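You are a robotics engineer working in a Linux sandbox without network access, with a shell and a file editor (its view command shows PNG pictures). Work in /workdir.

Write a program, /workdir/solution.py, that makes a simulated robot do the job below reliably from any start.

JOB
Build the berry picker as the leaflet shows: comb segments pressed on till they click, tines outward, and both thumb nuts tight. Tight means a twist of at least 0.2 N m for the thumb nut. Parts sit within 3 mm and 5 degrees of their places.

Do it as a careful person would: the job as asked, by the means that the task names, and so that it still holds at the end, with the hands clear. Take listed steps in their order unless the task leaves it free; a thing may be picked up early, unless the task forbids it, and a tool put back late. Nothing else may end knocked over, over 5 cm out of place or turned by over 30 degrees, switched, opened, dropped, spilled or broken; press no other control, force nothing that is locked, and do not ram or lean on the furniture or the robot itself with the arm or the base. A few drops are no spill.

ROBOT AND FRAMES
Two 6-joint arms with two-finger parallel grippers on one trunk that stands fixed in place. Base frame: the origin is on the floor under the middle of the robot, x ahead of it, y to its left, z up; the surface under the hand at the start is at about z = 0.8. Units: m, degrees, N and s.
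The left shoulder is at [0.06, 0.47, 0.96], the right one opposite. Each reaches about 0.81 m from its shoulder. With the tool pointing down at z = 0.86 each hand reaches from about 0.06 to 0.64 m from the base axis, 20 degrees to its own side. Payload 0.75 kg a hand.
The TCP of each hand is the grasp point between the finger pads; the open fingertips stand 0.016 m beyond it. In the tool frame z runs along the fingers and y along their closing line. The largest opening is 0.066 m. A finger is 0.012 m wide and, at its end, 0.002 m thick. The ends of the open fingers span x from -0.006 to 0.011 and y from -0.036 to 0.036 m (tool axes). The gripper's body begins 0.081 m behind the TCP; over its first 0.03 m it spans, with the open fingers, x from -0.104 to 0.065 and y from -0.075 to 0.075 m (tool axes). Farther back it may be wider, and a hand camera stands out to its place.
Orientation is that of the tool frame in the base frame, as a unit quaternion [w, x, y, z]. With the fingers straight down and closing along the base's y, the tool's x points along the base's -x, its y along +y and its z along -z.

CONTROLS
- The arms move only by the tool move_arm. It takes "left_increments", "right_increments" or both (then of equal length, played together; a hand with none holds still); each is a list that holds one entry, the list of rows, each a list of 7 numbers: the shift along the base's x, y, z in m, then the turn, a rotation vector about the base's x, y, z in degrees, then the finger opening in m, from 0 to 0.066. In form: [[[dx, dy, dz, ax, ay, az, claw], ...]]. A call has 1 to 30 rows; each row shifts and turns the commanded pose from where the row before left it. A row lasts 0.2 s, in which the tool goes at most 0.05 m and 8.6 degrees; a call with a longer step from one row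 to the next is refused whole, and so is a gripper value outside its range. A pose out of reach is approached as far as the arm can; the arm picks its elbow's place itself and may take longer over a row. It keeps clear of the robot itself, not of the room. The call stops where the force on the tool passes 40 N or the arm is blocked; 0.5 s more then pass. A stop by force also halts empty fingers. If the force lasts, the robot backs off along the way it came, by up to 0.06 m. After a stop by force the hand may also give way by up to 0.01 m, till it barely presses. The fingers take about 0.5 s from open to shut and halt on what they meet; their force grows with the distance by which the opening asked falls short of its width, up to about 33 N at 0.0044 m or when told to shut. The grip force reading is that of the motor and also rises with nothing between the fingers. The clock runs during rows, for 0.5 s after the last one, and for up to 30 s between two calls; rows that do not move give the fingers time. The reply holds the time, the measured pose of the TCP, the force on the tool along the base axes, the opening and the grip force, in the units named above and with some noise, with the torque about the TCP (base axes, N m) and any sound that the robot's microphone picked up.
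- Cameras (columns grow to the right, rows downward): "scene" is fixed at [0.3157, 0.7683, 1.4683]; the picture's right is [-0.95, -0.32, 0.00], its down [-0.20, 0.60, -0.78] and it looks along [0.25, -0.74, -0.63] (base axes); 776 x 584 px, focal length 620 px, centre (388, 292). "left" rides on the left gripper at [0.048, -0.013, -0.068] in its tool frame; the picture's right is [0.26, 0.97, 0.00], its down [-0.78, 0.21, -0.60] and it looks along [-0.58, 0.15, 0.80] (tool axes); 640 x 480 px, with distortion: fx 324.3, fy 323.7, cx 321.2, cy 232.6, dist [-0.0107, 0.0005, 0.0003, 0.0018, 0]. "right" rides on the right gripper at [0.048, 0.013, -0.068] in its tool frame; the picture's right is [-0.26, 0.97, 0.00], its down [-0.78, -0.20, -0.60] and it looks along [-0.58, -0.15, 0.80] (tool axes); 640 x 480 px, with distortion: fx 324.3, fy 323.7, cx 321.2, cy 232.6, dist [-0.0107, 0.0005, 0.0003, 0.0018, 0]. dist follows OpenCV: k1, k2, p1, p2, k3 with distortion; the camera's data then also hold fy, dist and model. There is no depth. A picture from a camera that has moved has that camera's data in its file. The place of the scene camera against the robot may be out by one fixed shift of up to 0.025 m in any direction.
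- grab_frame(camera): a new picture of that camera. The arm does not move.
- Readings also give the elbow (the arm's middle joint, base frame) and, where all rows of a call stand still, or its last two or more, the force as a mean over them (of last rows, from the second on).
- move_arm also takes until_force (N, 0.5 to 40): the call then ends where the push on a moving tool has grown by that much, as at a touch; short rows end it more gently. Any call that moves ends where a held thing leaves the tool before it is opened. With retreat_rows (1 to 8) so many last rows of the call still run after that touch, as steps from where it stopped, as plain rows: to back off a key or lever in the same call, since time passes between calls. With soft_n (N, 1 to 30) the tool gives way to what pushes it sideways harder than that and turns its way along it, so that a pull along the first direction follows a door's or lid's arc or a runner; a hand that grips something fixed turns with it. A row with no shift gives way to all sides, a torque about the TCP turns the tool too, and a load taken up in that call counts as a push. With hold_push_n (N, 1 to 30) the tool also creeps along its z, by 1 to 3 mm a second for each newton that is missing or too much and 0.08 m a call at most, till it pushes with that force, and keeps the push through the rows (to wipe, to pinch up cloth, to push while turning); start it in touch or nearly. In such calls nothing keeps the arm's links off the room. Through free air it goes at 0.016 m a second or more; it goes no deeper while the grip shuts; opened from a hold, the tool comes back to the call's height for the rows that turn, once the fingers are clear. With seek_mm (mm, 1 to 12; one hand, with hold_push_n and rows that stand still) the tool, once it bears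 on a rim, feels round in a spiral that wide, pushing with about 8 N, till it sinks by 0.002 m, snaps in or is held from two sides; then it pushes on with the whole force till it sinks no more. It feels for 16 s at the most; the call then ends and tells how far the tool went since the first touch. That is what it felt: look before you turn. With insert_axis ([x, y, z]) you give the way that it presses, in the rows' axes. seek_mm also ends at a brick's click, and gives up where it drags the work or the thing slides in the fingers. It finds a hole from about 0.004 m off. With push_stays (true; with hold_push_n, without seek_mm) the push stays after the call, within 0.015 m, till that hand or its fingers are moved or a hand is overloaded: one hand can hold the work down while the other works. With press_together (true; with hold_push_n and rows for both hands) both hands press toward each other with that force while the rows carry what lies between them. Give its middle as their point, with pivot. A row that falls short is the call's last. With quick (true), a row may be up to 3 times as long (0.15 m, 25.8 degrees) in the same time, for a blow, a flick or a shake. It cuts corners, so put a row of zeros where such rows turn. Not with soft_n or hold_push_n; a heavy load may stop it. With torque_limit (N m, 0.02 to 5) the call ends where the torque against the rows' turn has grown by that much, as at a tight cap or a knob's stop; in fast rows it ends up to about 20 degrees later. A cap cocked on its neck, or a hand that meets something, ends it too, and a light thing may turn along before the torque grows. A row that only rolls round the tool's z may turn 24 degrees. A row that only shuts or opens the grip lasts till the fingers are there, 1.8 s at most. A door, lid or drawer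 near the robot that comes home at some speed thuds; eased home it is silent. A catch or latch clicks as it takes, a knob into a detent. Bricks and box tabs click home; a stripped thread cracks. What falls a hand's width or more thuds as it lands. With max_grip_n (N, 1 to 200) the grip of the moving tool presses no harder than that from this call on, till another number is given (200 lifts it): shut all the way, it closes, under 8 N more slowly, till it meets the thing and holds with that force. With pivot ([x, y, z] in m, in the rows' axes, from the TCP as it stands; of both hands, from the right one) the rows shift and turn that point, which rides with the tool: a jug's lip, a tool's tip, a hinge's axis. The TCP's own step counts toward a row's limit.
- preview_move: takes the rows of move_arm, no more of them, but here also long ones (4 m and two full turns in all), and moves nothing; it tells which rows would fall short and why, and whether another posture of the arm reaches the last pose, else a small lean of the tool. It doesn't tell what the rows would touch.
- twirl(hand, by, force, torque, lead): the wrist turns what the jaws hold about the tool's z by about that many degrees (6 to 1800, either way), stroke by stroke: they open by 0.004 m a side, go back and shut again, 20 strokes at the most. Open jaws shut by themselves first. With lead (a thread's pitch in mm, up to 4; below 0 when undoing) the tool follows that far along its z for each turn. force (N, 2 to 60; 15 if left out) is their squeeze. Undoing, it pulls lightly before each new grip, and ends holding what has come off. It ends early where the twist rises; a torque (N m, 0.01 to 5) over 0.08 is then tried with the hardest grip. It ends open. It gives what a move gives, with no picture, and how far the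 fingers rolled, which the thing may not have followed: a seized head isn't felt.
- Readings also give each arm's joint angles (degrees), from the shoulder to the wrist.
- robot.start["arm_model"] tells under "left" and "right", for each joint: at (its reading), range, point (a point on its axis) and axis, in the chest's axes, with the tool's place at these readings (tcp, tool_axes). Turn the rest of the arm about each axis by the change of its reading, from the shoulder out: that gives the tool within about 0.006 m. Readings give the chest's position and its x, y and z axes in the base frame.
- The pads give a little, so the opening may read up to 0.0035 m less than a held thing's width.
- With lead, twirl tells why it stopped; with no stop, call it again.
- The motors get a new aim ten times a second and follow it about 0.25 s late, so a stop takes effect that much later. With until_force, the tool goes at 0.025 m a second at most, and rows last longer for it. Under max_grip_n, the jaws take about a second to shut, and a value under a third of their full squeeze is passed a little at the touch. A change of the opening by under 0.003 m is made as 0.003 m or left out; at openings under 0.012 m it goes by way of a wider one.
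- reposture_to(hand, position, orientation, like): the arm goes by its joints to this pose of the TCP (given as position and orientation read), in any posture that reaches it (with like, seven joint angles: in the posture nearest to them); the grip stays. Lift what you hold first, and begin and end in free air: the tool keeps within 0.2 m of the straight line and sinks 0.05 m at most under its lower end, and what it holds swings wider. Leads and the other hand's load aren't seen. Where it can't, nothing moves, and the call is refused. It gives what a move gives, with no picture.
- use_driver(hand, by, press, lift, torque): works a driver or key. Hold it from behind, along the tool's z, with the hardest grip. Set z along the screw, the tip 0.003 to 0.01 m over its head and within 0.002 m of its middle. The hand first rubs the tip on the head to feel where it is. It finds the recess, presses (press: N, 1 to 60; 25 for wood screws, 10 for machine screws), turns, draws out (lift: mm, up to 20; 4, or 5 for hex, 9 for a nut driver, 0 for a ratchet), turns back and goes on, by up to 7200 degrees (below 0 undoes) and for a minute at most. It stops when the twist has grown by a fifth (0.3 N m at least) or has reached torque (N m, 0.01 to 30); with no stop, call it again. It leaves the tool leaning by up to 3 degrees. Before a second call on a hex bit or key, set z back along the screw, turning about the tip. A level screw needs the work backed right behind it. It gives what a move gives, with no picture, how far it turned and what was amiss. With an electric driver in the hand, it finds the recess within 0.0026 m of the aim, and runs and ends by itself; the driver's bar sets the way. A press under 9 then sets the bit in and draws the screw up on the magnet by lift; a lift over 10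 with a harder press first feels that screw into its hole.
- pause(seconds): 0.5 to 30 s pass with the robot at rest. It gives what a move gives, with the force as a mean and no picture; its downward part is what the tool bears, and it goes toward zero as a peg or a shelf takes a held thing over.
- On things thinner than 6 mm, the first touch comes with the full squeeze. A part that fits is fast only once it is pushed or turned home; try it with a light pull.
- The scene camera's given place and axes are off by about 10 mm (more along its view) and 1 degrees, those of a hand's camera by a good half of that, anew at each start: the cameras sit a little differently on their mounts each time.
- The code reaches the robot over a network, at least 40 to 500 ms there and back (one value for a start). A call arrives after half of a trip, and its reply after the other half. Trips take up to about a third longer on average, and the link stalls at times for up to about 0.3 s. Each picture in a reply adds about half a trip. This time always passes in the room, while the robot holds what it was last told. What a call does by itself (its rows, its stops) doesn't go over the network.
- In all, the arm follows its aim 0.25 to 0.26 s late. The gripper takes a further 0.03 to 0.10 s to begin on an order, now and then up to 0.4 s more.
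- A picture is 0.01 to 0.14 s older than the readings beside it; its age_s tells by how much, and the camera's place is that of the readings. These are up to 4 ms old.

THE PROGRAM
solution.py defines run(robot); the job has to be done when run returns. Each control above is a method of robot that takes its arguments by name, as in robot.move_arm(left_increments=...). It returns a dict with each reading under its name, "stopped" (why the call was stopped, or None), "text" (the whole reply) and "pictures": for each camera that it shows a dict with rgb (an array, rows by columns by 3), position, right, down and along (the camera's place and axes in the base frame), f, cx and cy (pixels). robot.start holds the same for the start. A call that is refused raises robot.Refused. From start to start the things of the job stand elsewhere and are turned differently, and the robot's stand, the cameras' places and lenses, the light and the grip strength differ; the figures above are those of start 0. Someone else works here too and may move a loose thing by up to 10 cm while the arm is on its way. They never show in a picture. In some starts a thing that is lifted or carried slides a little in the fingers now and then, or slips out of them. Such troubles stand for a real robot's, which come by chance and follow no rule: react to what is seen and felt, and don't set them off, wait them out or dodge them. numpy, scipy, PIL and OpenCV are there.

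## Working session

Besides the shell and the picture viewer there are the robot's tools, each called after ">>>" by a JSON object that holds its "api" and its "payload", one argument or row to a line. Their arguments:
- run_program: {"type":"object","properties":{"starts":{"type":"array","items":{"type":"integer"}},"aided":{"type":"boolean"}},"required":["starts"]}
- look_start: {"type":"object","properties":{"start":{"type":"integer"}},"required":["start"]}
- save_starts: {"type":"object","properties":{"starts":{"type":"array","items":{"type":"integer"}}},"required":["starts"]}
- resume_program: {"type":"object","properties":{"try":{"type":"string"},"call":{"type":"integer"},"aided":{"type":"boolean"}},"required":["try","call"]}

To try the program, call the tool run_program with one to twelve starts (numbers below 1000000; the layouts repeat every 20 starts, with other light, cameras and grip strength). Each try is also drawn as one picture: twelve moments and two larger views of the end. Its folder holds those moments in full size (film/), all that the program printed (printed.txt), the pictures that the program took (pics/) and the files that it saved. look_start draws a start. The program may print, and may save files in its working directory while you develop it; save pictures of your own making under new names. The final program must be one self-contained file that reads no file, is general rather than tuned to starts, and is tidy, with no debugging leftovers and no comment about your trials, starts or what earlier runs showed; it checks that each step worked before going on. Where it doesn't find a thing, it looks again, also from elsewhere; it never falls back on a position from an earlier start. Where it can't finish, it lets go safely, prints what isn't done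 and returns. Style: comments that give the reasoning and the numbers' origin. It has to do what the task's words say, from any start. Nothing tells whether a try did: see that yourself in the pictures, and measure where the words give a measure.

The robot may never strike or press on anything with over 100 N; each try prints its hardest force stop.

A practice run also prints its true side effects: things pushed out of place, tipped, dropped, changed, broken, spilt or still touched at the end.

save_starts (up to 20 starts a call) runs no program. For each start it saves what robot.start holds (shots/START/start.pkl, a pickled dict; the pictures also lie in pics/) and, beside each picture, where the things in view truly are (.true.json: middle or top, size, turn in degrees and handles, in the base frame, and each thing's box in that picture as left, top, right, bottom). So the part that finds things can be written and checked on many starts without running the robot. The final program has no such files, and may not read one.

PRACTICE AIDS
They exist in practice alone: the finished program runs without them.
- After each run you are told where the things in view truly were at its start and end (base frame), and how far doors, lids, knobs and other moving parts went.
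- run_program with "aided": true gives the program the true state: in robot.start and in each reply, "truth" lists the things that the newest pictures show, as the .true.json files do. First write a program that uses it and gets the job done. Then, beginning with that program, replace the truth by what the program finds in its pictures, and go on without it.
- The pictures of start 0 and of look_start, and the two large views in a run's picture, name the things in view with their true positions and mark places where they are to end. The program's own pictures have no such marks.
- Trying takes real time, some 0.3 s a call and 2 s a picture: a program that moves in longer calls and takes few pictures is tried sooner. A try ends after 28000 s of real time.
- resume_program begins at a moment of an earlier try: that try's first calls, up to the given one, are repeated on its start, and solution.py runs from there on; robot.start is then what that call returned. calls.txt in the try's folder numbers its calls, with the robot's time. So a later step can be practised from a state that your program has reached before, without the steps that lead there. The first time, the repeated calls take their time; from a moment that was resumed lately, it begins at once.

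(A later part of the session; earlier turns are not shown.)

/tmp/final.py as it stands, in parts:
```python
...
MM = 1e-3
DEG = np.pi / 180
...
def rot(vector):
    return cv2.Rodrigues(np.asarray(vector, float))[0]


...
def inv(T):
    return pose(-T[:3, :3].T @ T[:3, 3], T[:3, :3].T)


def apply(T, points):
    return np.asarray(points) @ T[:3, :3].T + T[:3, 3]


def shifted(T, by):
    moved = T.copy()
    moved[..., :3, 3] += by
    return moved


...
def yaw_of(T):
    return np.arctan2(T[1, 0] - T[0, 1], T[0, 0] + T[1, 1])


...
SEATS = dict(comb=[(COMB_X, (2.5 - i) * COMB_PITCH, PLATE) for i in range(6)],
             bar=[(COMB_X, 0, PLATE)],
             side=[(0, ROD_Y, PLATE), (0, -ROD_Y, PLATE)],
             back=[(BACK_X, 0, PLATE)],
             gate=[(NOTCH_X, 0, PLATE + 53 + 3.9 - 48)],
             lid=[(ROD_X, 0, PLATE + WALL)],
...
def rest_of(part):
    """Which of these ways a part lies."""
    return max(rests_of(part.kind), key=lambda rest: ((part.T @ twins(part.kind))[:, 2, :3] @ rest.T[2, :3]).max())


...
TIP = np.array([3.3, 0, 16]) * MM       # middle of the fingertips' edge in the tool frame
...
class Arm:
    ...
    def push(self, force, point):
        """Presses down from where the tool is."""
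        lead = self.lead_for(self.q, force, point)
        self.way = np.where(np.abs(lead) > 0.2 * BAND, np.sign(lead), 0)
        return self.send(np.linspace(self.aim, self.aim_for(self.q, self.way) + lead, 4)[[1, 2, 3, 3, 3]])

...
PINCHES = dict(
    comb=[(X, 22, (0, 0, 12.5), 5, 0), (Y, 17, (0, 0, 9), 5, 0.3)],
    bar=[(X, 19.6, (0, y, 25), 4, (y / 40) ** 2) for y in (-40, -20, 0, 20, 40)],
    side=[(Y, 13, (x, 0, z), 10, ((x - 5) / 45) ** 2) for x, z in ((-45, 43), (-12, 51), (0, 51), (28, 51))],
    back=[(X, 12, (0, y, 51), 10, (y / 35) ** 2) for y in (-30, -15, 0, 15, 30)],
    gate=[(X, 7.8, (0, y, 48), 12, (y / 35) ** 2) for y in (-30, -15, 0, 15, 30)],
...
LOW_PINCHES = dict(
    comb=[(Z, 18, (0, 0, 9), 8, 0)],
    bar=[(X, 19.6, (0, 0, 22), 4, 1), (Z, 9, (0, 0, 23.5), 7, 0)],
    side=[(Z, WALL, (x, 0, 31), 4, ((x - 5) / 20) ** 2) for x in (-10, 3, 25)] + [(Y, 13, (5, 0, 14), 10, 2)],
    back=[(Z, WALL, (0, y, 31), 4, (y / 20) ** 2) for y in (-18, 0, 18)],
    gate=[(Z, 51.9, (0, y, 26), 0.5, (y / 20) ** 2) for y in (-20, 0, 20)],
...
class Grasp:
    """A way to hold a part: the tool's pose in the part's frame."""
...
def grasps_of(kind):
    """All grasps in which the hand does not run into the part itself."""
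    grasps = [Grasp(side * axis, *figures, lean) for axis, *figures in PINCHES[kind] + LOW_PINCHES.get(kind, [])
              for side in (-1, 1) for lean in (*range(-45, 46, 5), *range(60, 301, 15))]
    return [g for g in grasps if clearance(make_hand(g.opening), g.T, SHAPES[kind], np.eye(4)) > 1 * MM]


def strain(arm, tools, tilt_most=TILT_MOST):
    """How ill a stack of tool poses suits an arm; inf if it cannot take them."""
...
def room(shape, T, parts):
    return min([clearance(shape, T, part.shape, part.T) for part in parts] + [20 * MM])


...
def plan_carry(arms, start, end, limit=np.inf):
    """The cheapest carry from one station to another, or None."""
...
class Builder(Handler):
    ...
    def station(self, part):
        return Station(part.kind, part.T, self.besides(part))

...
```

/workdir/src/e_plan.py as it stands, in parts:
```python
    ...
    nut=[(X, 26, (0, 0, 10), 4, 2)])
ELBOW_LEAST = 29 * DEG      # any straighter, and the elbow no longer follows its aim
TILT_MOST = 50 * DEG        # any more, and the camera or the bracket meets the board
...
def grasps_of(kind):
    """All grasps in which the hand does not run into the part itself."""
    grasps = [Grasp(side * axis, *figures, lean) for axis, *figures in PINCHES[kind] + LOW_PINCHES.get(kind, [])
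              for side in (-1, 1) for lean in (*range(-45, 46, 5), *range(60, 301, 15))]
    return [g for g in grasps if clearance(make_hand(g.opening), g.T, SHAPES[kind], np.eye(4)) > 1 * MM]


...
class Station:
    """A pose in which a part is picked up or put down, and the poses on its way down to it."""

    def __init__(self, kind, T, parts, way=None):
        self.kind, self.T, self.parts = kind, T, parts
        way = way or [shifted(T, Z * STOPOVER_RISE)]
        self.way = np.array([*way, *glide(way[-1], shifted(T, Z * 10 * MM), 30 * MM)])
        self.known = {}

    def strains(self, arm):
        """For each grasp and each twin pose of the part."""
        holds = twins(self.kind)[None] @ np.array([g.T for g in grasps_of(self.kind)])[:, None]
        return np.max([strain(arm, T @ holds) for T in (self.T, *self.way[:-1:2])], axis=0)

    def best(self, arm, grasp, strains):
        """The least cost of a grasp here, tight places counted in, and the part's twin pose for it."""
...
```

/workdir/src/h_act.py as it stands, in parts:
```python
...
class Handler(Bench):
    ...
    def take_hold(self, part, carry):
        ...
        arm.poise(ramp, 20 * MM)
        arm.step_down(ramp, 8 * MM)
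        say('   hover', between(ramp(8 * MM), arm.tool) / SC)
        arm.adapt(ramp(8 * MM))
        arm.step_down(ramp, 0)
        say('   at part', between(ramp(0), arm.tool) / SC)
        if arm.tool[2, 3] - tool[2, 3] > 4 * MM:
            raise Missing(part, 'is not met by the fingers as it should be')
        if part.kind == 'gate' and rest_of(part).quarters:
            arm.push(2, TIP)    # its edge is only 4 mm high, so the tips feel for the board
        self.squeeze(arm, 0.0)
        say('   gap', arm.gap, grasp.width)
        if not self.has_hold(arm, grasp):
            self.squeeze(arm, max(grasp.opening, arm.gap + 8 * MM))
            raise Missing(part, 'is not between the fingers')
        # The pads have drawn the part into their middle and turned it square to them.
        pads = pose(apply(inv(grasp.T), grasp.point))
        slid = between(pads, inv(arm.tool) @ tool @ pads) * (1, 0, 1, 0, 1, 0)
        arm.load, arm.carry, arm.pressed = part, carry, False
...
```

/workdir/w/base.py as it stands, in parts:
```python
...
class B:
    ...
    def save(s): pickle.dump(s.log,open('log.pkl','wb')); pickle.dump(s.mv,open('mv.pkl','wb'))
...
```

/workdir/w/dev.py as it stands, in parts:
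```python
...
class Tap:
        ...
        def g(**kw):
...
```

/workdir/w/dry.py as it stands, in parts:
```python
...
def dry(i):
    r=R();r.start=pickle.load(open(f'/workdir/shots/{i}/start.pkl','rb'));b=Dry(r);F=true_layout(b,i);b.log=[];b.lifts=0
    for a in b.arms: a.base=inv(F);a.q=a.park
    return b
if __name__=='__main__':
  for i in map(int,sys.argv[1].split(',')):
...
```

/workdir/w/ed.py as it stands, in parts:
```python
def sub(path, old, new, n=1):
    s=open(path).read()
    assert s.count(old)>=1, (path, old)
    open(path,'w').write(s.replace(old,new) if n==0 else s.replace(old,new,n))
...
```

View /workdir/w/a.png

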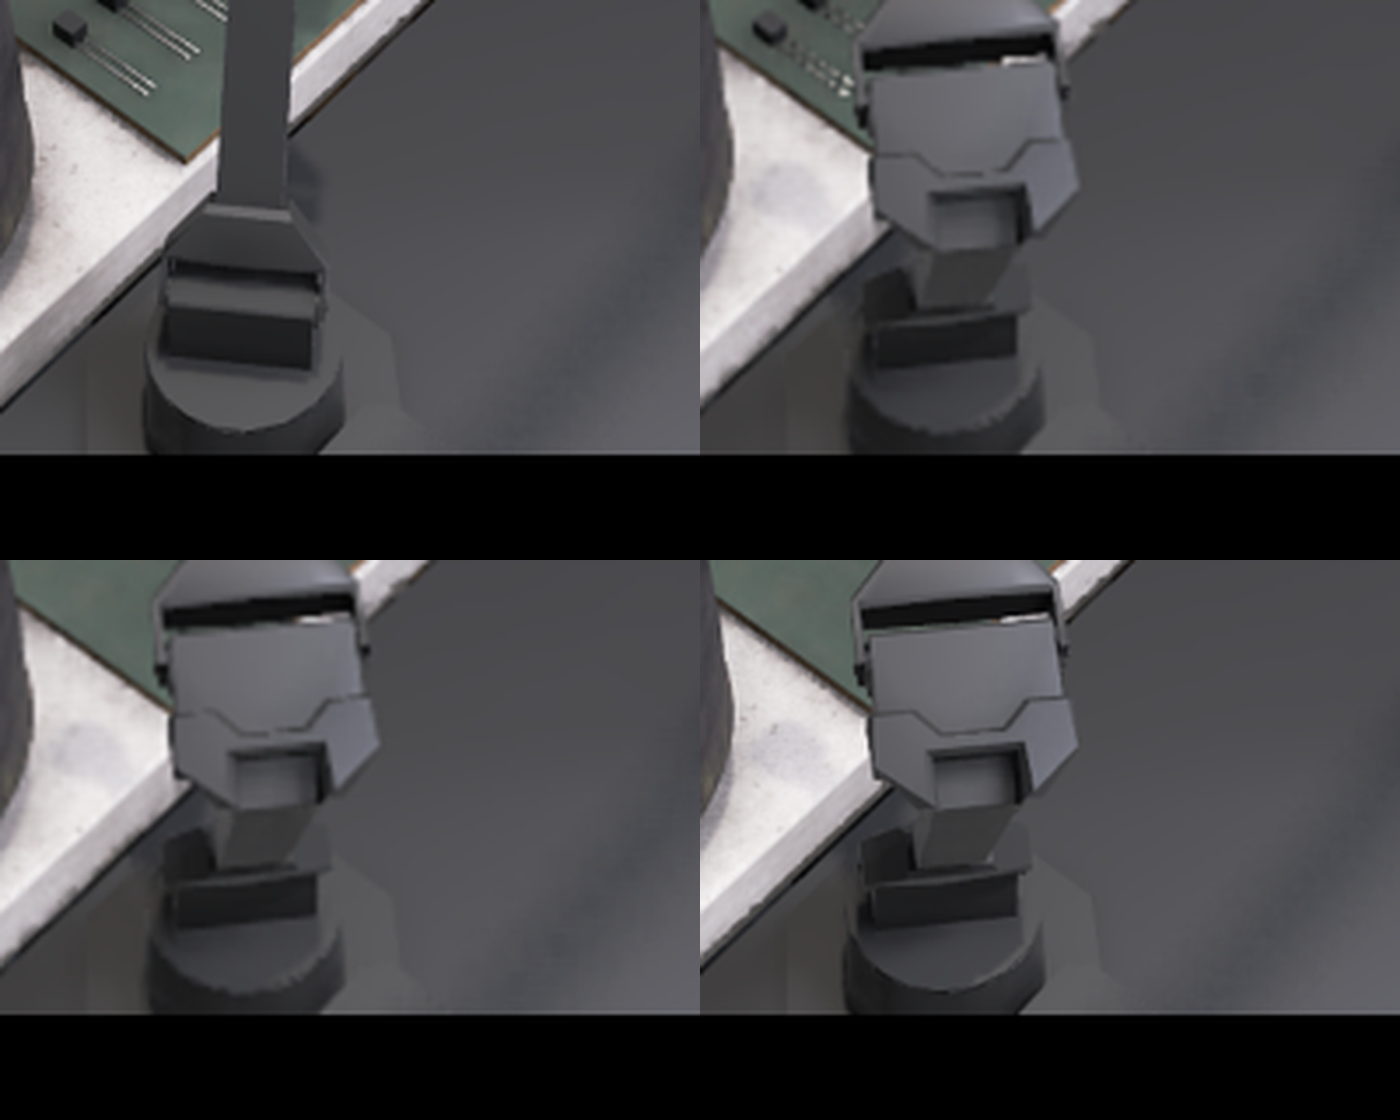

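```bash
cd /workdir && cat src/d_arm.py src/b_shape.py
```

```text
# ---------------------------------------------------------------------------
# The arms. Joints are (waist, shoulder, elbow, forearm roll, wrist pitch, tool roll).
# Poses are kept in the work frame: that of the picker's floor where it was first seen.
# ---------------------------------------------------------------------------
UPPER = np.array([0.06, 0.0, 0.3])      # shoulder to elbow at rest, from arm_model
FOREARM, HAND = 0.3, 0.1998             # elbow to wrist, wrist to TCP
DOWN = np.diag([-1.0, 1.0, -1.0])       # the tool pointing down, its camera toward the robot
TIP = np.array([3.3, 0, 16]) * MM       # middle of the fingertips' edge in the tool frame
OPEN = 0.066
PITCH_MOST, ROLL_MOST = 124 * DEG, 173 * DEG    # the wrist's ranges end at 126 and 175 degrees
# A joint's aim has to lead it by the sag to carry the arm, and by the band on top of that to
# overcome its friction. Measured by stepping the arms to and fro, with the wrist 0.5 m out;
# the shoulder's figures grow with that distance, by the last two (per m).
SAG = np.array([0, -1.24, -0.52, 0, 0, 0]) * DEG
BAND = np.array([0.35, 0.70, 0.43, 0.12, 0.14, 0.26]) * DEG
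SAG_GROWTH, BAND_GROWTH = -3.2 * DEG, 1.4 * DEG
STIFFNESS = np.array([75, 150, 185, 38, 40, 25])    # N m for a radian of lead, from the same steps
# What is unknown about an arm before it has seen anything, as standard deviations after the
# manual's figures: six joint zeros, the camera's place on the hand, the robot's place.
ARM_DOUBT = np.r_[np.array([1, 1, 1, 2.5, 2.5, 4]) * DEG, [7 * MM] * 3, [0.6 * DEG] * 3,
                  np.array([15, 15, 8]) * MM, np.array([0.4, 0.4, 2]) * DEG]
# What these 18 numbers leave unexplained of a well-seen pose.
ARM_NOISE = spread(0.3, 0.1)


def finger_pieces(gap):
    """Corners (mm, tool frame) of the fingers' blades and of their thick roots."""
    blade = [(x, y, 16) for x in (-1.7, 8.3) for y in (0, 1.6)]
    neck = [(x, y, -25) for x in (-16.4, 16.4) for y in (4.1, 19.7)]
    root = [(x, y, z) for x in (-26, 26) for y in (4.1, 30) for z in (-43, -81)]
    return [(np.array(piece) + (0, gap / MM / 2, 0)) * (1, side, 1)
            for piece in (blade + neck, neck + root) for side in (-1, 1)]


def make_blades(gap):
    s = Shape()
    for piece in finger_pieces(gap)[:2]:
        s.lump(piece, BLACK, pitch=1.5)
    return s.done()


@functools.lru_cache(None)
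def make_hand(gap):
    """All that rides with the tool, as one hand's camera shows the other hand."""
    s = Shape()
    for piece in finger_pieces(gap):
        s.lump(piece, BLACK, pitch=4)
    s.box((-30, 27), (-75, 75), (-102, -81), BLACK, 8)       # the fingers' rail
    s.box((27, 64), (-25, 25), (-88, -60), BLACK, 8)         # the camera on its stalk
    s.box((-104, -30), (-23, 23), (-135, -97), BLACK, 8)     # the bracket opposite
    s.box((-32, 32), (-32, 32), (-230, -102), BLACK, 15)     # the wrist
    return s.done()


def glide(A, B, shift=10 * MM, turn=4 * DEG):
    """Poses on the straight way from A to B, in steps no longer than given."""
    way, swing = B[:3, 3] - A[:3, 3], rotvec(B @ inv(A))
    count = int(max(np.linalg.norm(way) / shift, np.linalg.norm(swing) / turn)) + 1
    return np.array([pose(A[:3, 3] + way * s, rot(swing * s) @ A[:3, :3])
                     for s in np.arange(1, count + 1) / count])


def joint_line(a, b):
    """Rows from a to b at about 0.2 m/s."""
    count = int(np.max(np.abs(b - a) / (np.array([4, 4, 5, 7, 7, 8]) * DEG))) + 1
    return list(np.linspace(a, b, count + 1)[1:])


class Trouble(Exception):
    """A step that did not work."""


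class Missing(Trouble):
    """Marks a part as lost, so that it is searched for before the next attempt."""

    def __init__(self, part, what='is not where it was'):
        super().__init__('the %s %s' % (NAMES.get(part.kind, part.kind), what))
        part.lost = True


class Arm:
    def __init__(self, robot, name):
        self.robot, self.name = robot, name
        self.sign = -1 if name == 'left' else 1
        start = robot.start
        self.shoulder = np.add(start['chest position'], start['arm_model'][name]['point'][1])
        self.base = np.eye(4)
        self.errors, self.doubt, self.sightings = np.zeros(18), np.diag(ARM_DOUBT ** 2), []
        self.grip, self.load, self.carry = OPEN, None, None
        self.pressed = self.clicked = False     # whether the load has met the picker, and clicked
        self.hold = self.taken = None       # the load's pose in the tool frame: now, and when it was taken
        self.park = self.solve(pose((0.22, -self.sign * 0.33, 1.12), DOWN))     # high, by its own shoulder
        self.take_readings(start)
        self.mount = inv(self.chain(self.q)) @ Picture(start['pictures'][name]).told
        # The joints' aims, the way each last moved (-1, 0, 1), and the lead that was found missing.
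        self.aim, self.way, self.bias = self.q, np.zeros(6), np.zeros(6)
        self.shunned = []       # postures in which the present step has gone wrong

    # ----- kinematics -----
    def chain(self, q, joints=False):
        """The tool's pose for joint angles q as the motors reckon it (and elbow and wrist)."""
        upper = rot(Z * self.sign * q[0]) @ rot(Y * q[1])
        fore = upper @ rot(Y * q[2])
        wrist = fore @ rot(Z * self.sign * q[3]) @ rot(Y * q[4])
        elbow_at = self.shoulder + upper @ UPPER
        wrist_at = elbow_at + fore[:, 2] * FOREARM
        T = pose(wrist_at + wrist[:, 2] * HAND, wrist @ rot(Z * self.sign * q[5]))
        return (T, elbow_at, wrist_at) if joints else T

    def solve(self, T):
        """The inverse of chain, elbow up; T may be a stack of poses."""
        w = T[..., :3, 3] - HAND * T[..., :3, 2] - self.shoulder
        upper, crank = np.linalg.norm(UPPER), np.arctan2(UPPER[0], UPPER[2])
        heading = np.arctan2(w[..., 1], w[..., 0])
        bend = np.arccos(np.clip(((w ** 2).sum(-1) - upper ** 2 - FOREARM ** 2) / (2 * upper * FOREARM), -1, 1))
        lift = (np.arctan2(np.hypot(w[..., 0], w[..., 1]), w[..., 2])
                - np.arctan2(FOREARM * np.sin(bend), upper + FOREARM * np.cos(bend)))
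        fore = Rotation.from_euler('ZY', np.stack([heading, lift + bend], -1).reshape(-1, 2)).as_matrix()
        M = np.swapaxes(fore, 1, 2).reshape(T[..., :3, :3].shape) @ T[..., :3, :3]
        return np.stack([self.sign * heading, lift - crank, bend + crank,
                         self.sign * np.arctan2(M[..., 1, 2], M[..., 0, 2]),
                         np.arccos(np.clip(M[..., 2, 2], -1, 1)),
                         self.sign * np.arctan2(M[..., 2, 1], -M[..., 2, 0])], -1)

    def footing(self, errors=None):
        """The robot's base frame in the work frame."""
        return nudge(np.eye(4), (self.errors if errors is None else errors)[12:]) @ self.base

    def tool_at(self, q, errors=None):
        """Where the tool truly is when the motors read q."""
        errors = self.errors if errors is None else errors
        return self.footing(errors) @ self.chain(q + errors[:6])

    def lens(self, errors=None):
        """Where the camera truly is in the tool frame."""
        return nudge(self.mount, (self.errors if errors is None else errors)[6:12])

    def joints_for(self, T):
        return self.solve(inv(self.footing()) @ T) - self.errors[:6]

    @property
    def tool(self):
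        return self.tool_at(self.q)

    # ----- learning the arm's errors from pictures -----
    def expect(self, q, T, errors=None):
        """A pose in the camera's axes: of the work frame at joint angles q, else of the tool."""
        camera = self.lens(errors) if q is None else self.tool_at(q, errors) @ self.lens(errors)
        return inv(camera) @ T

    def slopes(self, q, T):
        here = self.expect(q, T)
        return np.array([between(here, self.expect(q, T, self.errors + step)) for step in np.eye(18) * 1e-5]).T / 1e-5

    def doubt_of(self, q, T):
        J = self.slopes(q, T)
        return J @ self.doubt @ J.T + ARM_NOISE

    def learn(self, q, T, found):
        """Takes in that a thing at the known pose T was found thus in a picture."""
        damp = np.linalg.inv(np.eye(6) + found.info @ ARM_NOISE)
        self.sightings.append((q, T, found.T, damp @ found.info, damp @ found.pull))
        for _ in range(3):
            info = np.diag(ARM_DOUBT ** -2.0)
            pull = -info @ self.errors
            for q, T, seen, weight, lean in self.sightings:
                J = self.slopes(q, T)
                info += J.T @ weight @ J
                pull += J.T @ (lean - weight @ between(seen, self.expect(q, T)))
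            self.doubt = np.linalg.inv(info)
            self.errors = self.errors + self.doubt @ pull

    # ----- moving -----
    def aim_for(self, q, way):
        farther = np.hypot(*(self.chain(q, joints=True)[2] - self.shoulder)[:2]) - 0.5
        aim = q + SAG + way * BAND + self.bias
        aim[1] += farther * (SAG_GROWTH + way[1] * BAND_GROWTH)
        aim[4] = min(aim[4], PITCH_MOST)
        return aim

    def take_readings(self, reply):
        w, x, y, z = reply[self.name + '_orientation']
        self.q = self.solve(pose(reply[self.name + '_position'], Rotation.from_quat([x, y, z, w]).as_matrix()))
        self.gap = reply[self.name + '_finger_gap']
        self.reply = self.listen(reply)

    def listen(self, reply):
        sounds = reply.get('text', '').partition('heard')[2]
        self.clicked |= 'snap' in sounds or 'click' in sounds
        return reply

    def check_load(self):
        """Even the thinnest part, the gate, keeps the fingers 3 mm apart."""
        if self.load and self.gap < 1.2 * MM:
            part, self.load, self.grip = self.load, None, 0.02
            part.T = self.tool @ self.hold
            raise Missing(part, 'has slipped out of the fingers')

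    def anchor(self, q):
        """Goes to q by absolute pose, after which the commanded pose is known exactly."""
        T = self.chain(q)
        x, y, z, w = Rotation.from_matrix(T[:3, :3]).as_quat()
        try:
            self.take_readings(self.robot.reposture_to(
                hand=self.name, position=T[:3, 3].tolist(), orientation=[w, x, y, z],
                like=np.insert(q / DEG, 2, 0).tolist()))
            self.aim = np.array(q)
            if self.reply['stopped']: say('ANCHOR STOPPED', brief(self.reply))
        except self.robot.Refused as e:
            say('ANCHOR REFUSED', e)
            self.play([q] * 2)
        self.way = np.zeros(6)
        self.check_load()

    def play(self, aims):
        """Sends joint aims as rows; tells whether all of them were played."""
        rows, last = [], self.chain(self.aim)
        for T in map(self.chain, aims):
            for step in glide(last, T, 49 * MM, 8.5 * DEG):
                rows.append([*(step[:3, 3] - last[:3, 3]), *rotvec(step @ inv(last)) / DEG, self.grip])
                last = step
        rows = np.round(rows, 6).tolist()
        for i in range(0, len(rows), 30):
            try:
                self.take_readings(self.robot.move_arm(**{self.name + '_increments': [rows[i:i + 30]]}))
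                cut_short = self.reply['stopped'] or any('out of reach' in key for key in self.reply)
                if cut_short: say('STOPPED', brief(self.reply), self.reply[self.name + '_wrist_force'])
            except self.robot.Refused as e:
                say('REFUSED', e)
                cut_short = True
            if cut_short:
                self.aim = self.q
                return False
        self.aim = np.array(aims[-1])
        return True

    def send(self, aims):
        """Like play. A stop leaves the commanded pose unknown, so the arm is anchored where it is."""
        played = self.play(aims)
        if not played:
            self.anchor(self.aim_for(self.q, np.zeros(6)))
        self.check_load()
        return played

    def jacobian(self, q, point=(0, 0, 0)):
        """How a point of the tool shifts and the tool turns, in the work frame, with each joint."""
        here = self.tool_at(q)
        near = [self.tool_at(q + step) for step in np.eye(6) * 1e-5]
        return np.array([np.r_[apply(T, point) - apply(here, point), rotvec(T @ inv(here))] for T in near]).T / 1e-5

    def aims_along(self, path):
        last, aims = self.q, []
        for q in path:
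            moves = np.abs(q - last) > 0.05 * DEG
            self.way = np.where(moves, np.sign(q - last), self.way)
            last = np.where(moves, q, last)
            aims.append(self.aim_for(last, self.way))
        return aims

    def follow(self, path, rest=1):
        """Takes the joints along a path, each aim leading by the joint's band."""
        aims = self.aims_along(path)
        return self.send(aims + aims[-1:] * rest)

    def line(self, T, shift=15 * MM, turn=6 * DEG, rest=1):
        return self.follow(self.joints_for(glide(self.tool, T, shift, turn)), rest)

    def ramp(self, T, point, drift=(0, 0), roll=0.03 * DEG):
        """The way down to T, as a function that gives the tool's pose at a height above it.

        A joint at rest may be anywhere within its band, but one that slides trails its aim by a
        known amount. So the tool also tilts a little as it comes down, about a point of its own,
        just enough to keep the waist and the elbow sliding (by roll and 0.06 degrees a mm).
        drift is a sideways offset for each unit of height, to pass a neighbour."""
        J, up = self.jacobian(self.joints_for(T), point), np.r_[drift, 1]
        plain = np.linalg.solve(J, np.r_[up, 0, 0, 0])
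        rates = plain[0] + np.copysign(roll / MM, plain[0]), min(plain[2], -0.06 * DEG / MM)
        tilt = J[3:] @ np.linalg.solve(np.vstack([J[[0, 1, 2, 5]], np.eye(6)[[0, 2]]]), np.r_[up, 0, rates])
        pivot = apply(T, point)

        def at(height):
            turn = rot(tilt * max(height, 0))
            return pose(pivot - turn @ pivot + (up if height > 0 else Z) * height, turn) @ T
        return at

    def sliding(self, ramp):
        return np.sign(self.joints_for(ramp(1 * MM)) - self.joints_for(ramp(3 * MM)))

    def poise(self, ramp, height):
        """Goes to a height on a ramp. Rows add up small errors, so it ends by absolute pose."""
        top = ramp(height)
        if np.linalg.norm(top[:3, 3] - self.tool[:3, 3]) > 4 * MM:
            self.line(top, shift=8 * MM, rest=0)
        self.anchor(self.aim_for(self.joints_for(top), -self.sliding(ramp)))

    def step_down(self, ramp, height):
        """A step of about a centimetre down a ramp. Made in one go, it repeats to 0.3 mm;
        in slow rows the joints would stick and slip."""
        self.anchor(self.aim_for(self.joints_for(ramp(height)), self.sliding(ramp)))
        self.way = self.sliding(ramp)

    def ease_down(self, ramp, top, bottom):
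        """Down a ramp at 15 mm/s, to set a part on what will bear it."""
        self.way = self.sliding(ramp)
        aims = [self.aim_for(self.joints_for(ramp(h)), self.way)
                for h in np.linspace(top, bottom, int(abs(top - bottom) / (3 * MM)) + 2)]
        return self.send(aims + aims[-1:] * 2)

    def adapt(self, T, gain=0.7):
        """After a free slide to T. Some of the miss is chance, so not all of it is made good."""
        if abs(self.tool[2, 3] - T[2, 3]) < 6 * MM:
            self.bias = np.clip(self.bias + gain * (self.joints_for(T) - self.q), -1.5 * DEG, 1.5 * DEG)

    def lead_for(self, q, force, point):
        """What the aims need to press straight down. A command that merely lay lower would push
        sideways as well, so each joint gets the lead for its share of the load."""
        return self.jacobian(q, point)[:3].T @ (-Z * force) / STIFFNESS

    def push(self, force, point):
        """Presses down from where the tool is."""
        lead = self.lead_for(self.q, force, point)
        self.way = np.where(np.abs(lead) > 0.2 * BAND, np.sign(lead), 0)
        return self.send(np.linspace(self.aim, self.aim_for(self.q, self.way) + lead, 4)[[1, 2, 3, 3, 3]])

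    def bear_along(self, path, force, point):
        """Like follow, but pressing down all the way."""
        return self.send([aim + self.lead_for(q, force, point) for q, aim in zip(path, self.aims_along(path))])

    def relax(self):
        self.way = np.zeros(6)
        return self.send(np.linspace(self.aim, self.aim_for(self.q, self.way), 3)[[1, 2, 2]])

    # ----- seeing -----
    def photo(self):
        picture = Picture(self.listen(self.robot.grab_frame(camera=self.name))['pictures'][self.name])
        picture.q, picture.gap = self.solve(picture.told @ inv(self.mount)), self.gap
        picture.arm, picture.camera = self, self.tool_at(picture.q) @ self.lens()
        self.mask_fingers(picture)
        return picture

    def mask_fingers(self, picture, margin=3):
        mask = np.zeros(picture.free.shape, np.uint8)
        for piece in finger_pieces(picture.gap):
            # Points all over the piece, as some of its corners lie behind the lens.
            share = np.linspace(0, 1, 9)[:, None, None, None]
            points = apply(inv(self.lens()), (piece * share + piece[:, None] * (1 - share)).reshape(-1, 3) * MM)
            points = points[points[:, 2] > 6 * MM]
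            pixels = points[:, :2] / points[:, 2:] * picture.f + picture.centre
            cv2.fillConvexPoly(mask, cv2.convexHull(np.round(pixels).astype(np.int32)), 1)
        picture.free = cv2.dilate(mask, np.ones((2 * margin + 1,) * 2, np.uint8)) == 0


# ---------------------------------------------------------------------------
# Models of the parts: points along their edges, and convex solids that hide
# edges from a camera and that the hand has to keep clear of.
# ---------------------------------------------------------------------------
WOOD, RED, YELLOW, BLACK, METAL, HOLE, BOARD, TINE = range(8)
# How much an edge counts in a fit. Bright metal mirrors its ground, which shifts its outline.
TRUST = np.array([1, 1, 1, 1, 0.7, 1, 1, 0.06])


class Shape:
    """Built in mm, kept in m."""

    def __init__(self):
        self.rows, self.solids, self.corners = [], [], []

    def edge(self, a, b, n1, n2, stuff, pitch=3.0, radius=0.0, count=None):
        """An edge between faces with normals n1 and n2, or (radius) a round bar's flank."""
        a, b = np.array(a, float), np.array(b, float)
        count = count or max(2, int(round(np.linalg.norm(b - a) / pitch)))
        for s in (np.arange(count) + 0.7) / (count + 0.4):
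            self.rows.append([*(a + s * (b - a)) * MM, *unit(b - a), *n1, *n2, radius * MM, stuff])

    def ring(self, centre, axis, radius, stuff, count=12):
        """A rim: of a cylinder's end that faces along axis, or of a hole."""
        u = unit(np.cross(axis, X if abs(axis[0]) < 0.9 else Y))
        for angle in (np.arange(count) + 0.5) * 2 * np.pi / count:
            out = rot(np.array(axis) * angle) @ u
            self.rows.append([*(centre + radius * out) * MM, *np.cross(axis, out), *axis, *out, 0, stuff])

    def solid(self, outline, axis, low, high):
        """A convex prism; outline runs anticlockwise round the axis (0, 1 or 2)."""
        u, v, w = np.roll(np.eye(3), -axis - 1, axis=0)
        ring = np.array(outline, float) @ [u, v]
        normals = unit(np.cross(np.roll(ring, -1, axis=0) - ring, w))
        self.solids.append((np.vstack([normals, w, -w]),
                            np.r_[(normals * ring).sum(1), high, -low] * MM))
        self.corners.append(np.vstack([ring + low * w, ring + high * w]) * MM)

    def prism(self, outline, axis, low, high, stuff, pieces=None, pitch=3.0):
        """A prism with its edges; pieces splits an outline that is not convex."""
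        u, v, w = np.roll(np.eye(3), -axis - 1, axis=0)
        ring = np.array(outline, float) @ [u, v]
        normals = unit(np.cross(np.roll(ring, -1, axis=0) - ring, w))
        for i, (a, b) in enumerate(zip(ring, np.roll(ring, -1, axis=0))):
            self.edge(a + low * w, b + low * w, normals[i], -w, stuff, pitch)
            self.edge(a + high * w, b + high * w, normals[i], w, stuff, pitch)
            if np.cross(normals[i - 1], normals[i]) @ w > 0:
                self.edge(a + low * w, a + high * w, normals[i - 1], normals[i], stuff, pitch)
        for piece in pieces or [outline]:
            self.solid(piece, axis, low, high)

    def box(self, xs, ys, zs, stuff, pitch=3.0):
        outline = [(xs[0], ys[0]), (xs[1], ys[0]), (xs[1], ys[1]), (xs[0], ys[1])]
        self.prism(outline, 2, *zs, stuff, pitch=pitch)

    def bar(self, centre, axis, low, high, radius, stuff, pitch=3.0, cone=0.0):
        """A round bar along an axis; its last stretch of length cone tapers."""
        u, v, w = np.roll(np.eye(3), -axis - 1, axis=0)
        c = centre[0] * u + centre[1] * v
        for side in (-1, 1):
            self.edge(c + low * w, c + (high - cone) * w, w, w, stuff, pitch, side * radius)
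        angles = np.arange(8) * np.pi / 4
        self.solid(np.c_[np.cos(angles), np.sin(angles)] * radius + centre, axis, low, high)

    def lump(self, corners, stuff, pitch=3.0):
        """The convex body round some corners."""
        corners = np.array(corners, float)
        hull = ConvexHull(corners)
        normals = hull.equations[:, :3]
        for i, k in itertools.product(range(len(normals)), range(3)):
            j = hull.neighbors[i, k]
            if i < j and normals[i] @ normals[j] < 0.95:
                self.edge(*corners[np.delete(hull.simplices[i], k)], normals[i], normals[j], stuff, pitch)
        self.solids.append((normals, -hull.equations[:, 3] * MM))
        self.corners.append(corners * MM)

    def add(self, other, T):
        rows = np.array(other.rows)
        turned = (rows[:, :12].reshape(-1, 4, 3) @ T[:3, :3].T).reshape(-1, 12)
        turned[:, :3] += T[:3, 3]
        self.rows += np.c_[turned, rows[:, 12:]].tolist()
        self.solids += [(n @ T[:3, :3].T, b + n @ T[:3, :3].T @ T[:3, 3]) for n, b in other.solids]
        self.corners += [apply(T, c) for c in other.corners]

    def done(self):
        rows = np.array(self.rows)
        self.points, self.tangents = rows[:, 0:3], rows[:, 3:6]
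        self.n1, self.n2, self.radius = rows[:, 6:9], rows[:, 9:12], rows[:, 12]
        self.stuff = rows[:, 13].astype(int)
        # All solids get the same number of faces, so that they are tested in one go.
        most = max(len(b) for _, b in self.solids)
        self.faces = np.array([np.resize(n, (most, 3)) for n, _ in self.solids])
        self.offsets = np.array([np.resize(b, most) for _, b in self.solids])
        self.hull = np.vstack(self.corners)
        self.probes = np.vstack([self.hull, (self.points + np.cross(self.tangents, (0.6, 0.64, 0.48))
                                             * self.radius[:, None])[::2]])
        self.low, self.high = self.hull.min(0), self.hull.max(0)
        self.middle, self.span = (self.low + self.high) / 2, np.linalg.norm(self.high - self.low) / 2
        return self

    def outline(self, eye):
        """Edge points as seen from eye: place, way out of the part, and whether
        the point is on the outline (else on a crease) and faces the eye at all."""
        view = unit(eye - self.points)
        across = unit(np.cross(self.tangents, view))
        points = self.points + across * self.radius[:, None]
        f1, f2 = (self.n1 * view).sum(1), (self.n2 * view).sum(1)
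        is_round, is_hole = self.radius != 0, self.stuff == HOLE
        out = np.where(is_round[:, None], across * np.sign(self.radius)[:, None], self.n1 + self.n2)
        out[is_hole] = self.n2[is_hole]
        rim = is_round | is_hole | (np.minimum(f1, f2) < 0)
        seen = np.where(is_hole, f1 > 0.3, is_round | (np.maximum(f1, f2) > 0.03))
        return points, across * np.sign((across * out).sum(1))[:, None], rim, seen

    def hides(self, points, eye, slack=0.3 * MM):
        """Which of the lines from points to eye pass through the part."""
        start = np.einsum('sfk,nk->nsf', self.faces, points) - self.offsets + slack
        end = self.faces @ eye - self.offsets + slack
        with np.errstate(divide='ignore', invalid='ignore'):
            cross = start / (start - end)
        enter = np.where(start > 0, np.where(end < 0, cross, 2.0), 0.0).max(2)
        leave = np.where((start <= 0) & (end > 0), cross, 1.0).min(2)
        return (enter < leave).any(1)

    def heights(self, T, points):
        """How high the part at pose T reaches where the points lie, seen from above."""
        normals = self.faces @ T[:3, :3].T
        slack = self.offsets + normals @ T[:3, 3] - np.einsum('sfk,nk->nsf', normals[..., :2], points[:, :2])
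        upward = normals[..., 2]
        tops = np.where(upward > 0.01, slack / np.maximum(upward, 0.01), np.inf).min(2)
        return np.where((upward * tops[..., None] < slack + 1e-6).all(2), tops, -np.inf).max(1)

    def distance(self, points, far):
        """About how far the nearest of the points lies outside the part, up to far."""
        points = points[((points > self.low - far) & (points < self.high + far)).all(1)]
        return (self.faces @ points.T - self.offsets[..., None]).max(1).min(initial=far)


def clearance(a, A, b, B, far=20 * MM):
    """About how far shape a at pose A is from shape b at pose B, up to far."""
    D = inv(A) @ B
    if np.linalg.norm(apply(D, b.middle) - a.middle) > a.span + b.span + far:
        return far
    return min(a.distance(apply(D, b.probes), far), b.distance(apply(inv(D), a.probes), far))



def overlap(a, A, b, B):
    """Whether the two shapes would have to pass through each other."""
    cores = apply(inv(A) @ B, [corners.mean(0) for corners in b.corners])
    return clearance(a, A, b, B) < -3 * MM or a.distance(cores, 1 * MM) < -1 * MM
```

```bash
cd /workdir && ls runs/041_start2018/pics | tail -30; python -c "
from PIL import Image
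import glob
fs=sorted(glob.glob('runs/041_start2018/film/*.png'))
ims=[Image.open(fs[i]) for i in (0,11)]
W=Image.new('RGB',(1280,960))
for k,im in enumerate(ims):
    W.paste(im.crop((220,190,348,286)).resize((640,480),Image.LANCZOS),((k%2)*640,0))
ps=sorted(glob.glob('runs/041_start2018/pics/*left*.png')+glob.glob('runs/041_start2018/pics/*left*.jpg'))
print(len(ps))
for k,p in enumerate(ps[-4:-2]):
    W.paste(Image.open(p),(k*640,480))
W.save('w/a.png')
"; grep -n "def true_layout" -A28 w/dev.py
```

```text
324_left.json
324_left.png
327_right.json
327_right.png
329_right.json
329_right.png
332_left.json
332_left.png
335_left.json
335_left.png
338_right.json
338_right.png
340_right.json
340_right.png
342_right.json
342_right.png
344_right.json
344_right.png
346_right.json
346_right.png
348_right.json
348_right.png
351_right.json
351_right.png
353_right.json
353_right.png
356_left.json
356_left.png
358_left.json
358_left.png
58
62:def true_layout(b, i):
63-    import json
64-    T = {}
65-    for c in ['scene', 'left', 'right']:
66-        for t in json.load(open(f'/workdir/shots/{i}/pics/000_{c}.true.json'))['things']: T[(t['name'], tuple(t['centre']))] = t
67-    F = truths(T.values(), 'picker floor')[0]; b.F = F
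68-    b.parts += [Part(KIND[t['name']], inv(F) @ true_pose(t)) for t in T.values() if t['name'] in KIND and t['name'] != 'picker floor']
69-    b.board = Part('board', flat(.02, 0, 0))
70-    b.parts += [b.board, Part('surroundings', flat(.02, 0, 0))] + [Part('rack', p.T @ SLOTS[p.kind]) for p in b.parts if p.kind in SLOTS]
71-    return F
72-def report(b):
73-    tr = getattr(b.robot, 'truth_now', [])
74-    F = truths(tr, 'picker floor')
75-    if F: print('TRUTH floor', between(b.F, F[0])[[0, 1, 5]] / SC[[0, 1, 5]], [(KIND[t['name']], *(between(F[0], true_pose(t))[[0, 1, 2]] / MM).round(1).tolist(), round(yaw_of(inv(F[0]) @ true_pose(t)) / DEG), t['tilt']) for t in tr if t['name'] in KIND and t['name'] != 'picker floor' and np.abs(between(F[0], true_pose(t))[:2]).max() < .08])
76-
77-def quiet(f):
78-    """the tool's reply shows the tail of the prints, so they go to a file of their own"""
79-    def run(robot):
80-        import sys, traceback
81-        out = sys.stdout; sys.stdout = open('log.txt', 'w', buffering=1)
82-        try: f(robot)
83-        except Exception: traceback.print_exc(file=sys.stdout)
84-        finally:
85-            sys.stdout = out; print(''.join(open('log.txt').readlines()[-3:])[-500:])
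86-    return run
87-
88-def auto_restore(cls, robot):
89-    import glob
90-    s = os.getcwd().split('start')[-1]
```

View /workdir/w/a.png

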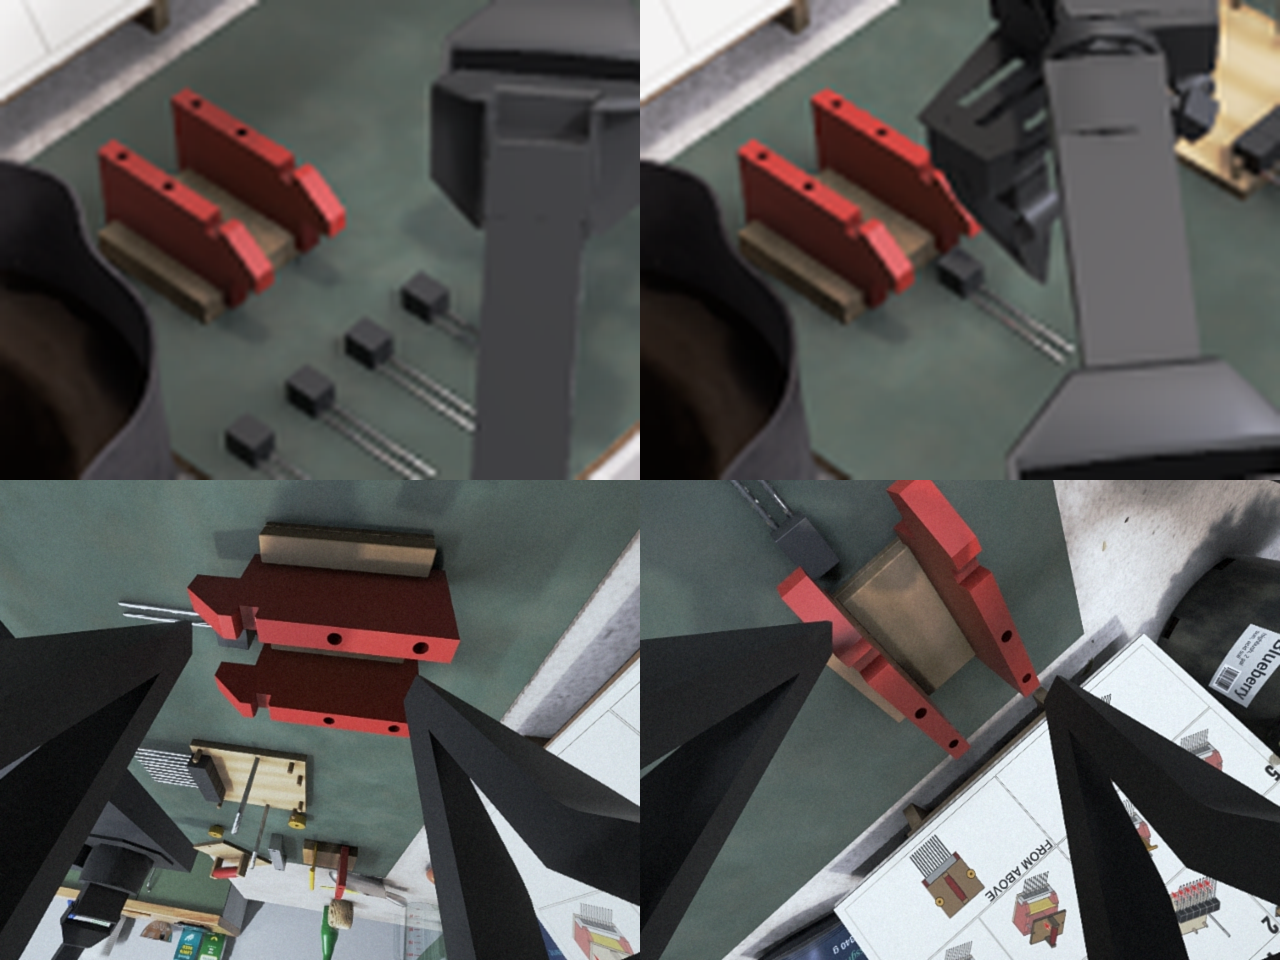

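```bash
cd /workdir && cp -r src src_ctx12 && nproc && cat w/ed.py && grep -n "def lying_doubt" -A10 src/*.py && grep -n "def resting" -A22 src/*.py && cat > w/mc13.py <<'EOF'
# how often does a part that was moved by up to 10 cm lie where no grasp fits?
from dry import *
import multiprocessing as mp
KINDS=sys.argv[1].split(',');N=int(sys.argv[2])
def job(i):
    b=dry(i);rng=np.random.default_rng(i);out=[]
    allp=list(b.parts);order=list(SEATS)
    for kind in KINDS:
      for p in [p for p in allp if p.kind==kind]:
        T0=p.T
        for n in range(N):
            for _ in range(50):
                T=shifted(T0,rot(Z*rng.uniform(0,7))@X*rng.uniform(.03,.1))
                oth=[q for q in allp if q is not p and q.kind!='board']
                mid=apply(inv(b.board.T)@T,(0,0,0))
                if room(p.shape,T,oth)>1*MM and (np.abs(mid[:2])<(.2,.37)).all() and abs(T[2,3])<.002: break
            else: continue
            p.T=T
            b.parts=[q for q in allp if q is p or q.kind not in order[:order.index(kind)+1]]
            st=b.station(p);c=plan_carry(b.arms,st,st)
            out.append((i,kind,(T[:2,3]/MM).round().tolist(),round(yaw_of(T)/DEG),c and round(c.cost,1),c and c.grasp.price))
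        p.T=T0
    return out
if __name__=='__main__':
    res=sum(mp.Pool(min(os.cpu_count(),8)).map(job,range(20)),[])
    pickle.dump(res,open('/workdir/w/mc13.pkl','wb'))
    for k in KINDS:
        r=[x for x in res if x[1]==k];bad=[x for x in r if x[4] is None]
        print(k,len(r),'no grasp',len(bad),'cost>8',sum(x[4] is not None and x[4]>8 for x in r),'makeshift',sum(x[4] is not None and x[5]>5 for x in r))
        for x in bad[:25]: print('   ',x)
EOF
cd w && OMP_NUM_THREADS=1 OPENBLAS_NUM_THREADS=1 timeout 550 python mc13.py comb,bar,lid,nut 15
```

```text
2
def sub(path, old, new, n=1):
    s=open(path).read()
    assert s.count(old)>=1, (path, old)
    open(path,'w').write(s.replace(old,new) if n==0 else s.replace(old,new,n))
def span(path, a, b, new):
    s=open(path).read(); i=s.index(a); j=s.index(b,i) if b else len(s)
    open(path,'w').write(s[:i]+new+s[j:])
A,B,C,CZ,D,E,F,G,H=['/workdir/src/%s.py'%n for n in 'a_geom b_shape c_pic c_zparts d_arm e_plan f_find g_bench h_act'.split()]
I='/workdir/src/i_job.py'
src/a_geom.py:93:def lying_doubt(T, shift_mm, turn_deg):
src/a_geom.py-94-    """Covariance of the pose T of a thing that may have slid and turned on a level top.
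src/a_geom.py-95-    Unless it stands upright, its height and its tilt are in doubt as well."""
src/a_geom.py-96-    height, tilt = (0.2, 0.2) if tilt_of(T) < 1.5 * DEG else (min(shift_mm, 1.0), min(turn_deg, 2.0))
src/a_geom.py-97-    A = adjoint(pose(turn=T[:3, :3].T))
src/a_geom.py-98-    return A @ spread((shift_mm, shift_mm, height), (tilt, tilt, turn_deg)) @ A.T
src/a_geom.py-99-
src/f_find.py:128:def resting(shape, T, parts):
src/f_find.py-129-    """The pose in which a shape settles from T: on the table, on the parts, or across their edges."""
src/f_find.py-130-    T = flat(*T[:2, 3], 0, yaw_of(T))
src/f_find.py-131-    points = np.vstack([np.linspace(corners, np.roll(corners, 2, 0), 12).reshape(-1, 3) for corners in shape.corners]
src/f_find.py-132-                       + [shape.probes])
src/f_find.py-133-    ground = np.full(len(points), SHAPES['board'].low[2])
src/f_find.py-134-    for part in parts:
src/f_find.py-135-        if np.linalg.norm(apply(part.T, part.shape.middle) - apply(T, shape.middle)) < part.shape.span + shape.span:
src/f_find.py-136-            ground = np.maximum(ground, part.shape.heights(part.T, apply(T, points)))
src/f_find.py-137-    # Its middle sinks as low as it can, by a shift and two tilts, with no point underground.
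src/f_find.py-138-    lift = np.c_[np.ones(len(points)), points[:, 1], -points[:, 0]]
src/f_find.py-139-    z, *tilt = linprog((1, 0, 0), -lift, points[:, 2] - ground, bounds=(-0.5, 0.5)).x
src/f_find.py-140-    return nudge(T, np.r_[0, 0, z, tilt, 0])
comb 1770 no grasp 55 cost>8 6 makeshift 0
    (1, 'comb', [20.0, 248.0], 0, None, None)
    (1, 'comb', [76.0, 41.0], -96, None, None)
    (1, 'comb', [80.0, 54.0], -96, None, None)
    (2, 'comb', [131.0, 182.0], 148, None, None)
    (2, 'comb', [131.0, 175.0], 148, None, None)
    (2, 'comb', [140.0, 178.0], 148, None, None)
    (2, 'comb', [21.0, 294.0], 0, None, None)
    (2, 'comb', [21.0, 293.0], 0, None, None)
    (2, 'comb', [27.0, 249.0], 0, None, None)
    (2, 'comb', [29.0, 202.0], 0, None, None)
    (4, 'comb', [20.0, 263.0], 11, None, None)
    (4, 'comb', [21.0, 266.0], 0, None, None)
    (4, 'comb', [16.0, 299.0], 0, None, None)
    (4, 'comb', [8.0, 228.0], 0, None, None)
    (4, 'comb', [19.0, 207.0], 0, None, None)
    (5, 'comb', [17.0, 227.0], 0, None, None)
    (5, 'comb', [29.0, 297.0], -75, None, None)
    (5, 'comb', [33.0, 103.0], 0, None, None)
    (7, 'comb', [21.0, 320.0], -23, None, None)
    (7, 'comb', [17.0, 240.0], 111, None, None)
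    (7, 'comb', [109.0, 183.0], 138, None, None)
    (8, 'comb', [24.0, 310.0], 0, None, None)
    (9, 'comb', [15.0, 295.0], -31, None, None)
    (9, 'comb', [39.0, 317.0], -31, None, None)
    (9, 'comb', [22.0, 231.0], 14, None, None)
bar 285 no grasp 1 cost>8 2 makeshift 0
    (18, 'bar', [44.0, -247.0], 0, None, None)
lid 300 no grasp 0 cost>8 2 makeshift 0
nut 585 no grasp 1 cost>8 0 makeshift 0
    (5, 'nut', [78.0, 179.0], 167, None, None)
```

```bash
cd /workdir/w && python - <<'EOF'
from ed import *
sub(E,"""ELBOW_LEAST = 29 * DEG""","""# A comb whose head lies in a nook is fetched out by its tines; held thus, it cannot be pressed on.
MAKESHIFT = 10
LAST_PINCHES = dict(comb=[(Y, 12, (x, 0, 4), 3, MAKESHIFT - x / 30) for x in (-30, -50, -70)])
ELBOW_LEAST = 29 * DEG""")
sub(E,"""    grasps = [Grasp(side * axis, *figures, lean) for axis, *figures in PINCHES[kind] + LOW_PINCHES.get(kind, [])
""","""    pinches = PINCHES[kind] + LOW_PINCHES.get(kind, []) + LAST_PINCHES.get(kind, [])
    grasps = [Grasp(side * axis, *figures, lean) for axis, *figures in pinches
""")
sub(E,'''    """A pose in which a part is picked up or put down, and the poses on its way down to it."""

    def __init__(self, kind, T, parts, way=None):
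        self.kind, self.T, self.parts = kind, T, parts
''','''    """A pose in which a part is picked up or put down, and the poses on its way down to it.
    A seat on the picker comes with a way of its own."""

    def __init__(self, kind, T, parts, way=None):
        self.kind, self.T, self.parts = kind, T, parts
        self.barred = np.array([bool(way) and g.price > MAKESHIFT for g in grasps_of(kind)])
''')
sub(E,"""        return np.max([strain(arm, T @ holds) for T in (self.T, *self.way[:-1:2])], axis=0)
""","""        strains = np.max([strain(arm, T @ holds) for T in (self.T, *self.way[:-1:2])], axis=0)
        return np.where(self.barred[:, None], np.inf, strains)
""")
sub(H,"""        if part.kind == 'gate' and rest_of(part).quarters:
            arm.push(2, TIP)    # its edge is only 4 mm high, so the tips feel for the board
""","""        if grasp.price > MAKESHIFT or (part.kind == 'gate' and rest_of(part).quarters):
            arm.push(2, TIP)    # tines and a lying gate are only 4 to 5 mm high, so the tips feel for the board
""")
EOF
python -c "
from eng import *
print({k:(len(grasps_of(k)),max(g.price for g in grasps_of(k))) for k in SEATS})"
OMP_NUM_THREADS=1 OPENBLAS_NUM_THREADS=1 timeout 550 python mc13.py comb 15
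```

```text
{'comb': (388, 12.333333333333334), 'bar': (452, 1.0), 'side': (519, 2), 'back': (542, 0.81), 'gate': (530, 1.0), 'lid': (150, 0.6400000000000001), 'nut': (144, 2)}
comb 1770 no grasp 8 cost>8 53 makeshift 47
    (1, 'comb', [76.0, 41.0], -96, None, None)
    (1, 'comb', [80.0, 54.0], -96, None, None)
    (2, 'comb', [131.0, 182.0], 148, None, None)
    (2, 'comb', [140.0, 178.0], 148, None, None)
    (10, 'comb', [116.0, -63.0], 13, None, None)
    (12, 'comb', [122.0, 368.0], -155, None, None)
    (12, 'comb', [127.0, 365.0], -155, None, None)
    (12, 'comb', [113.0, 361.0], -155, None, None)
```

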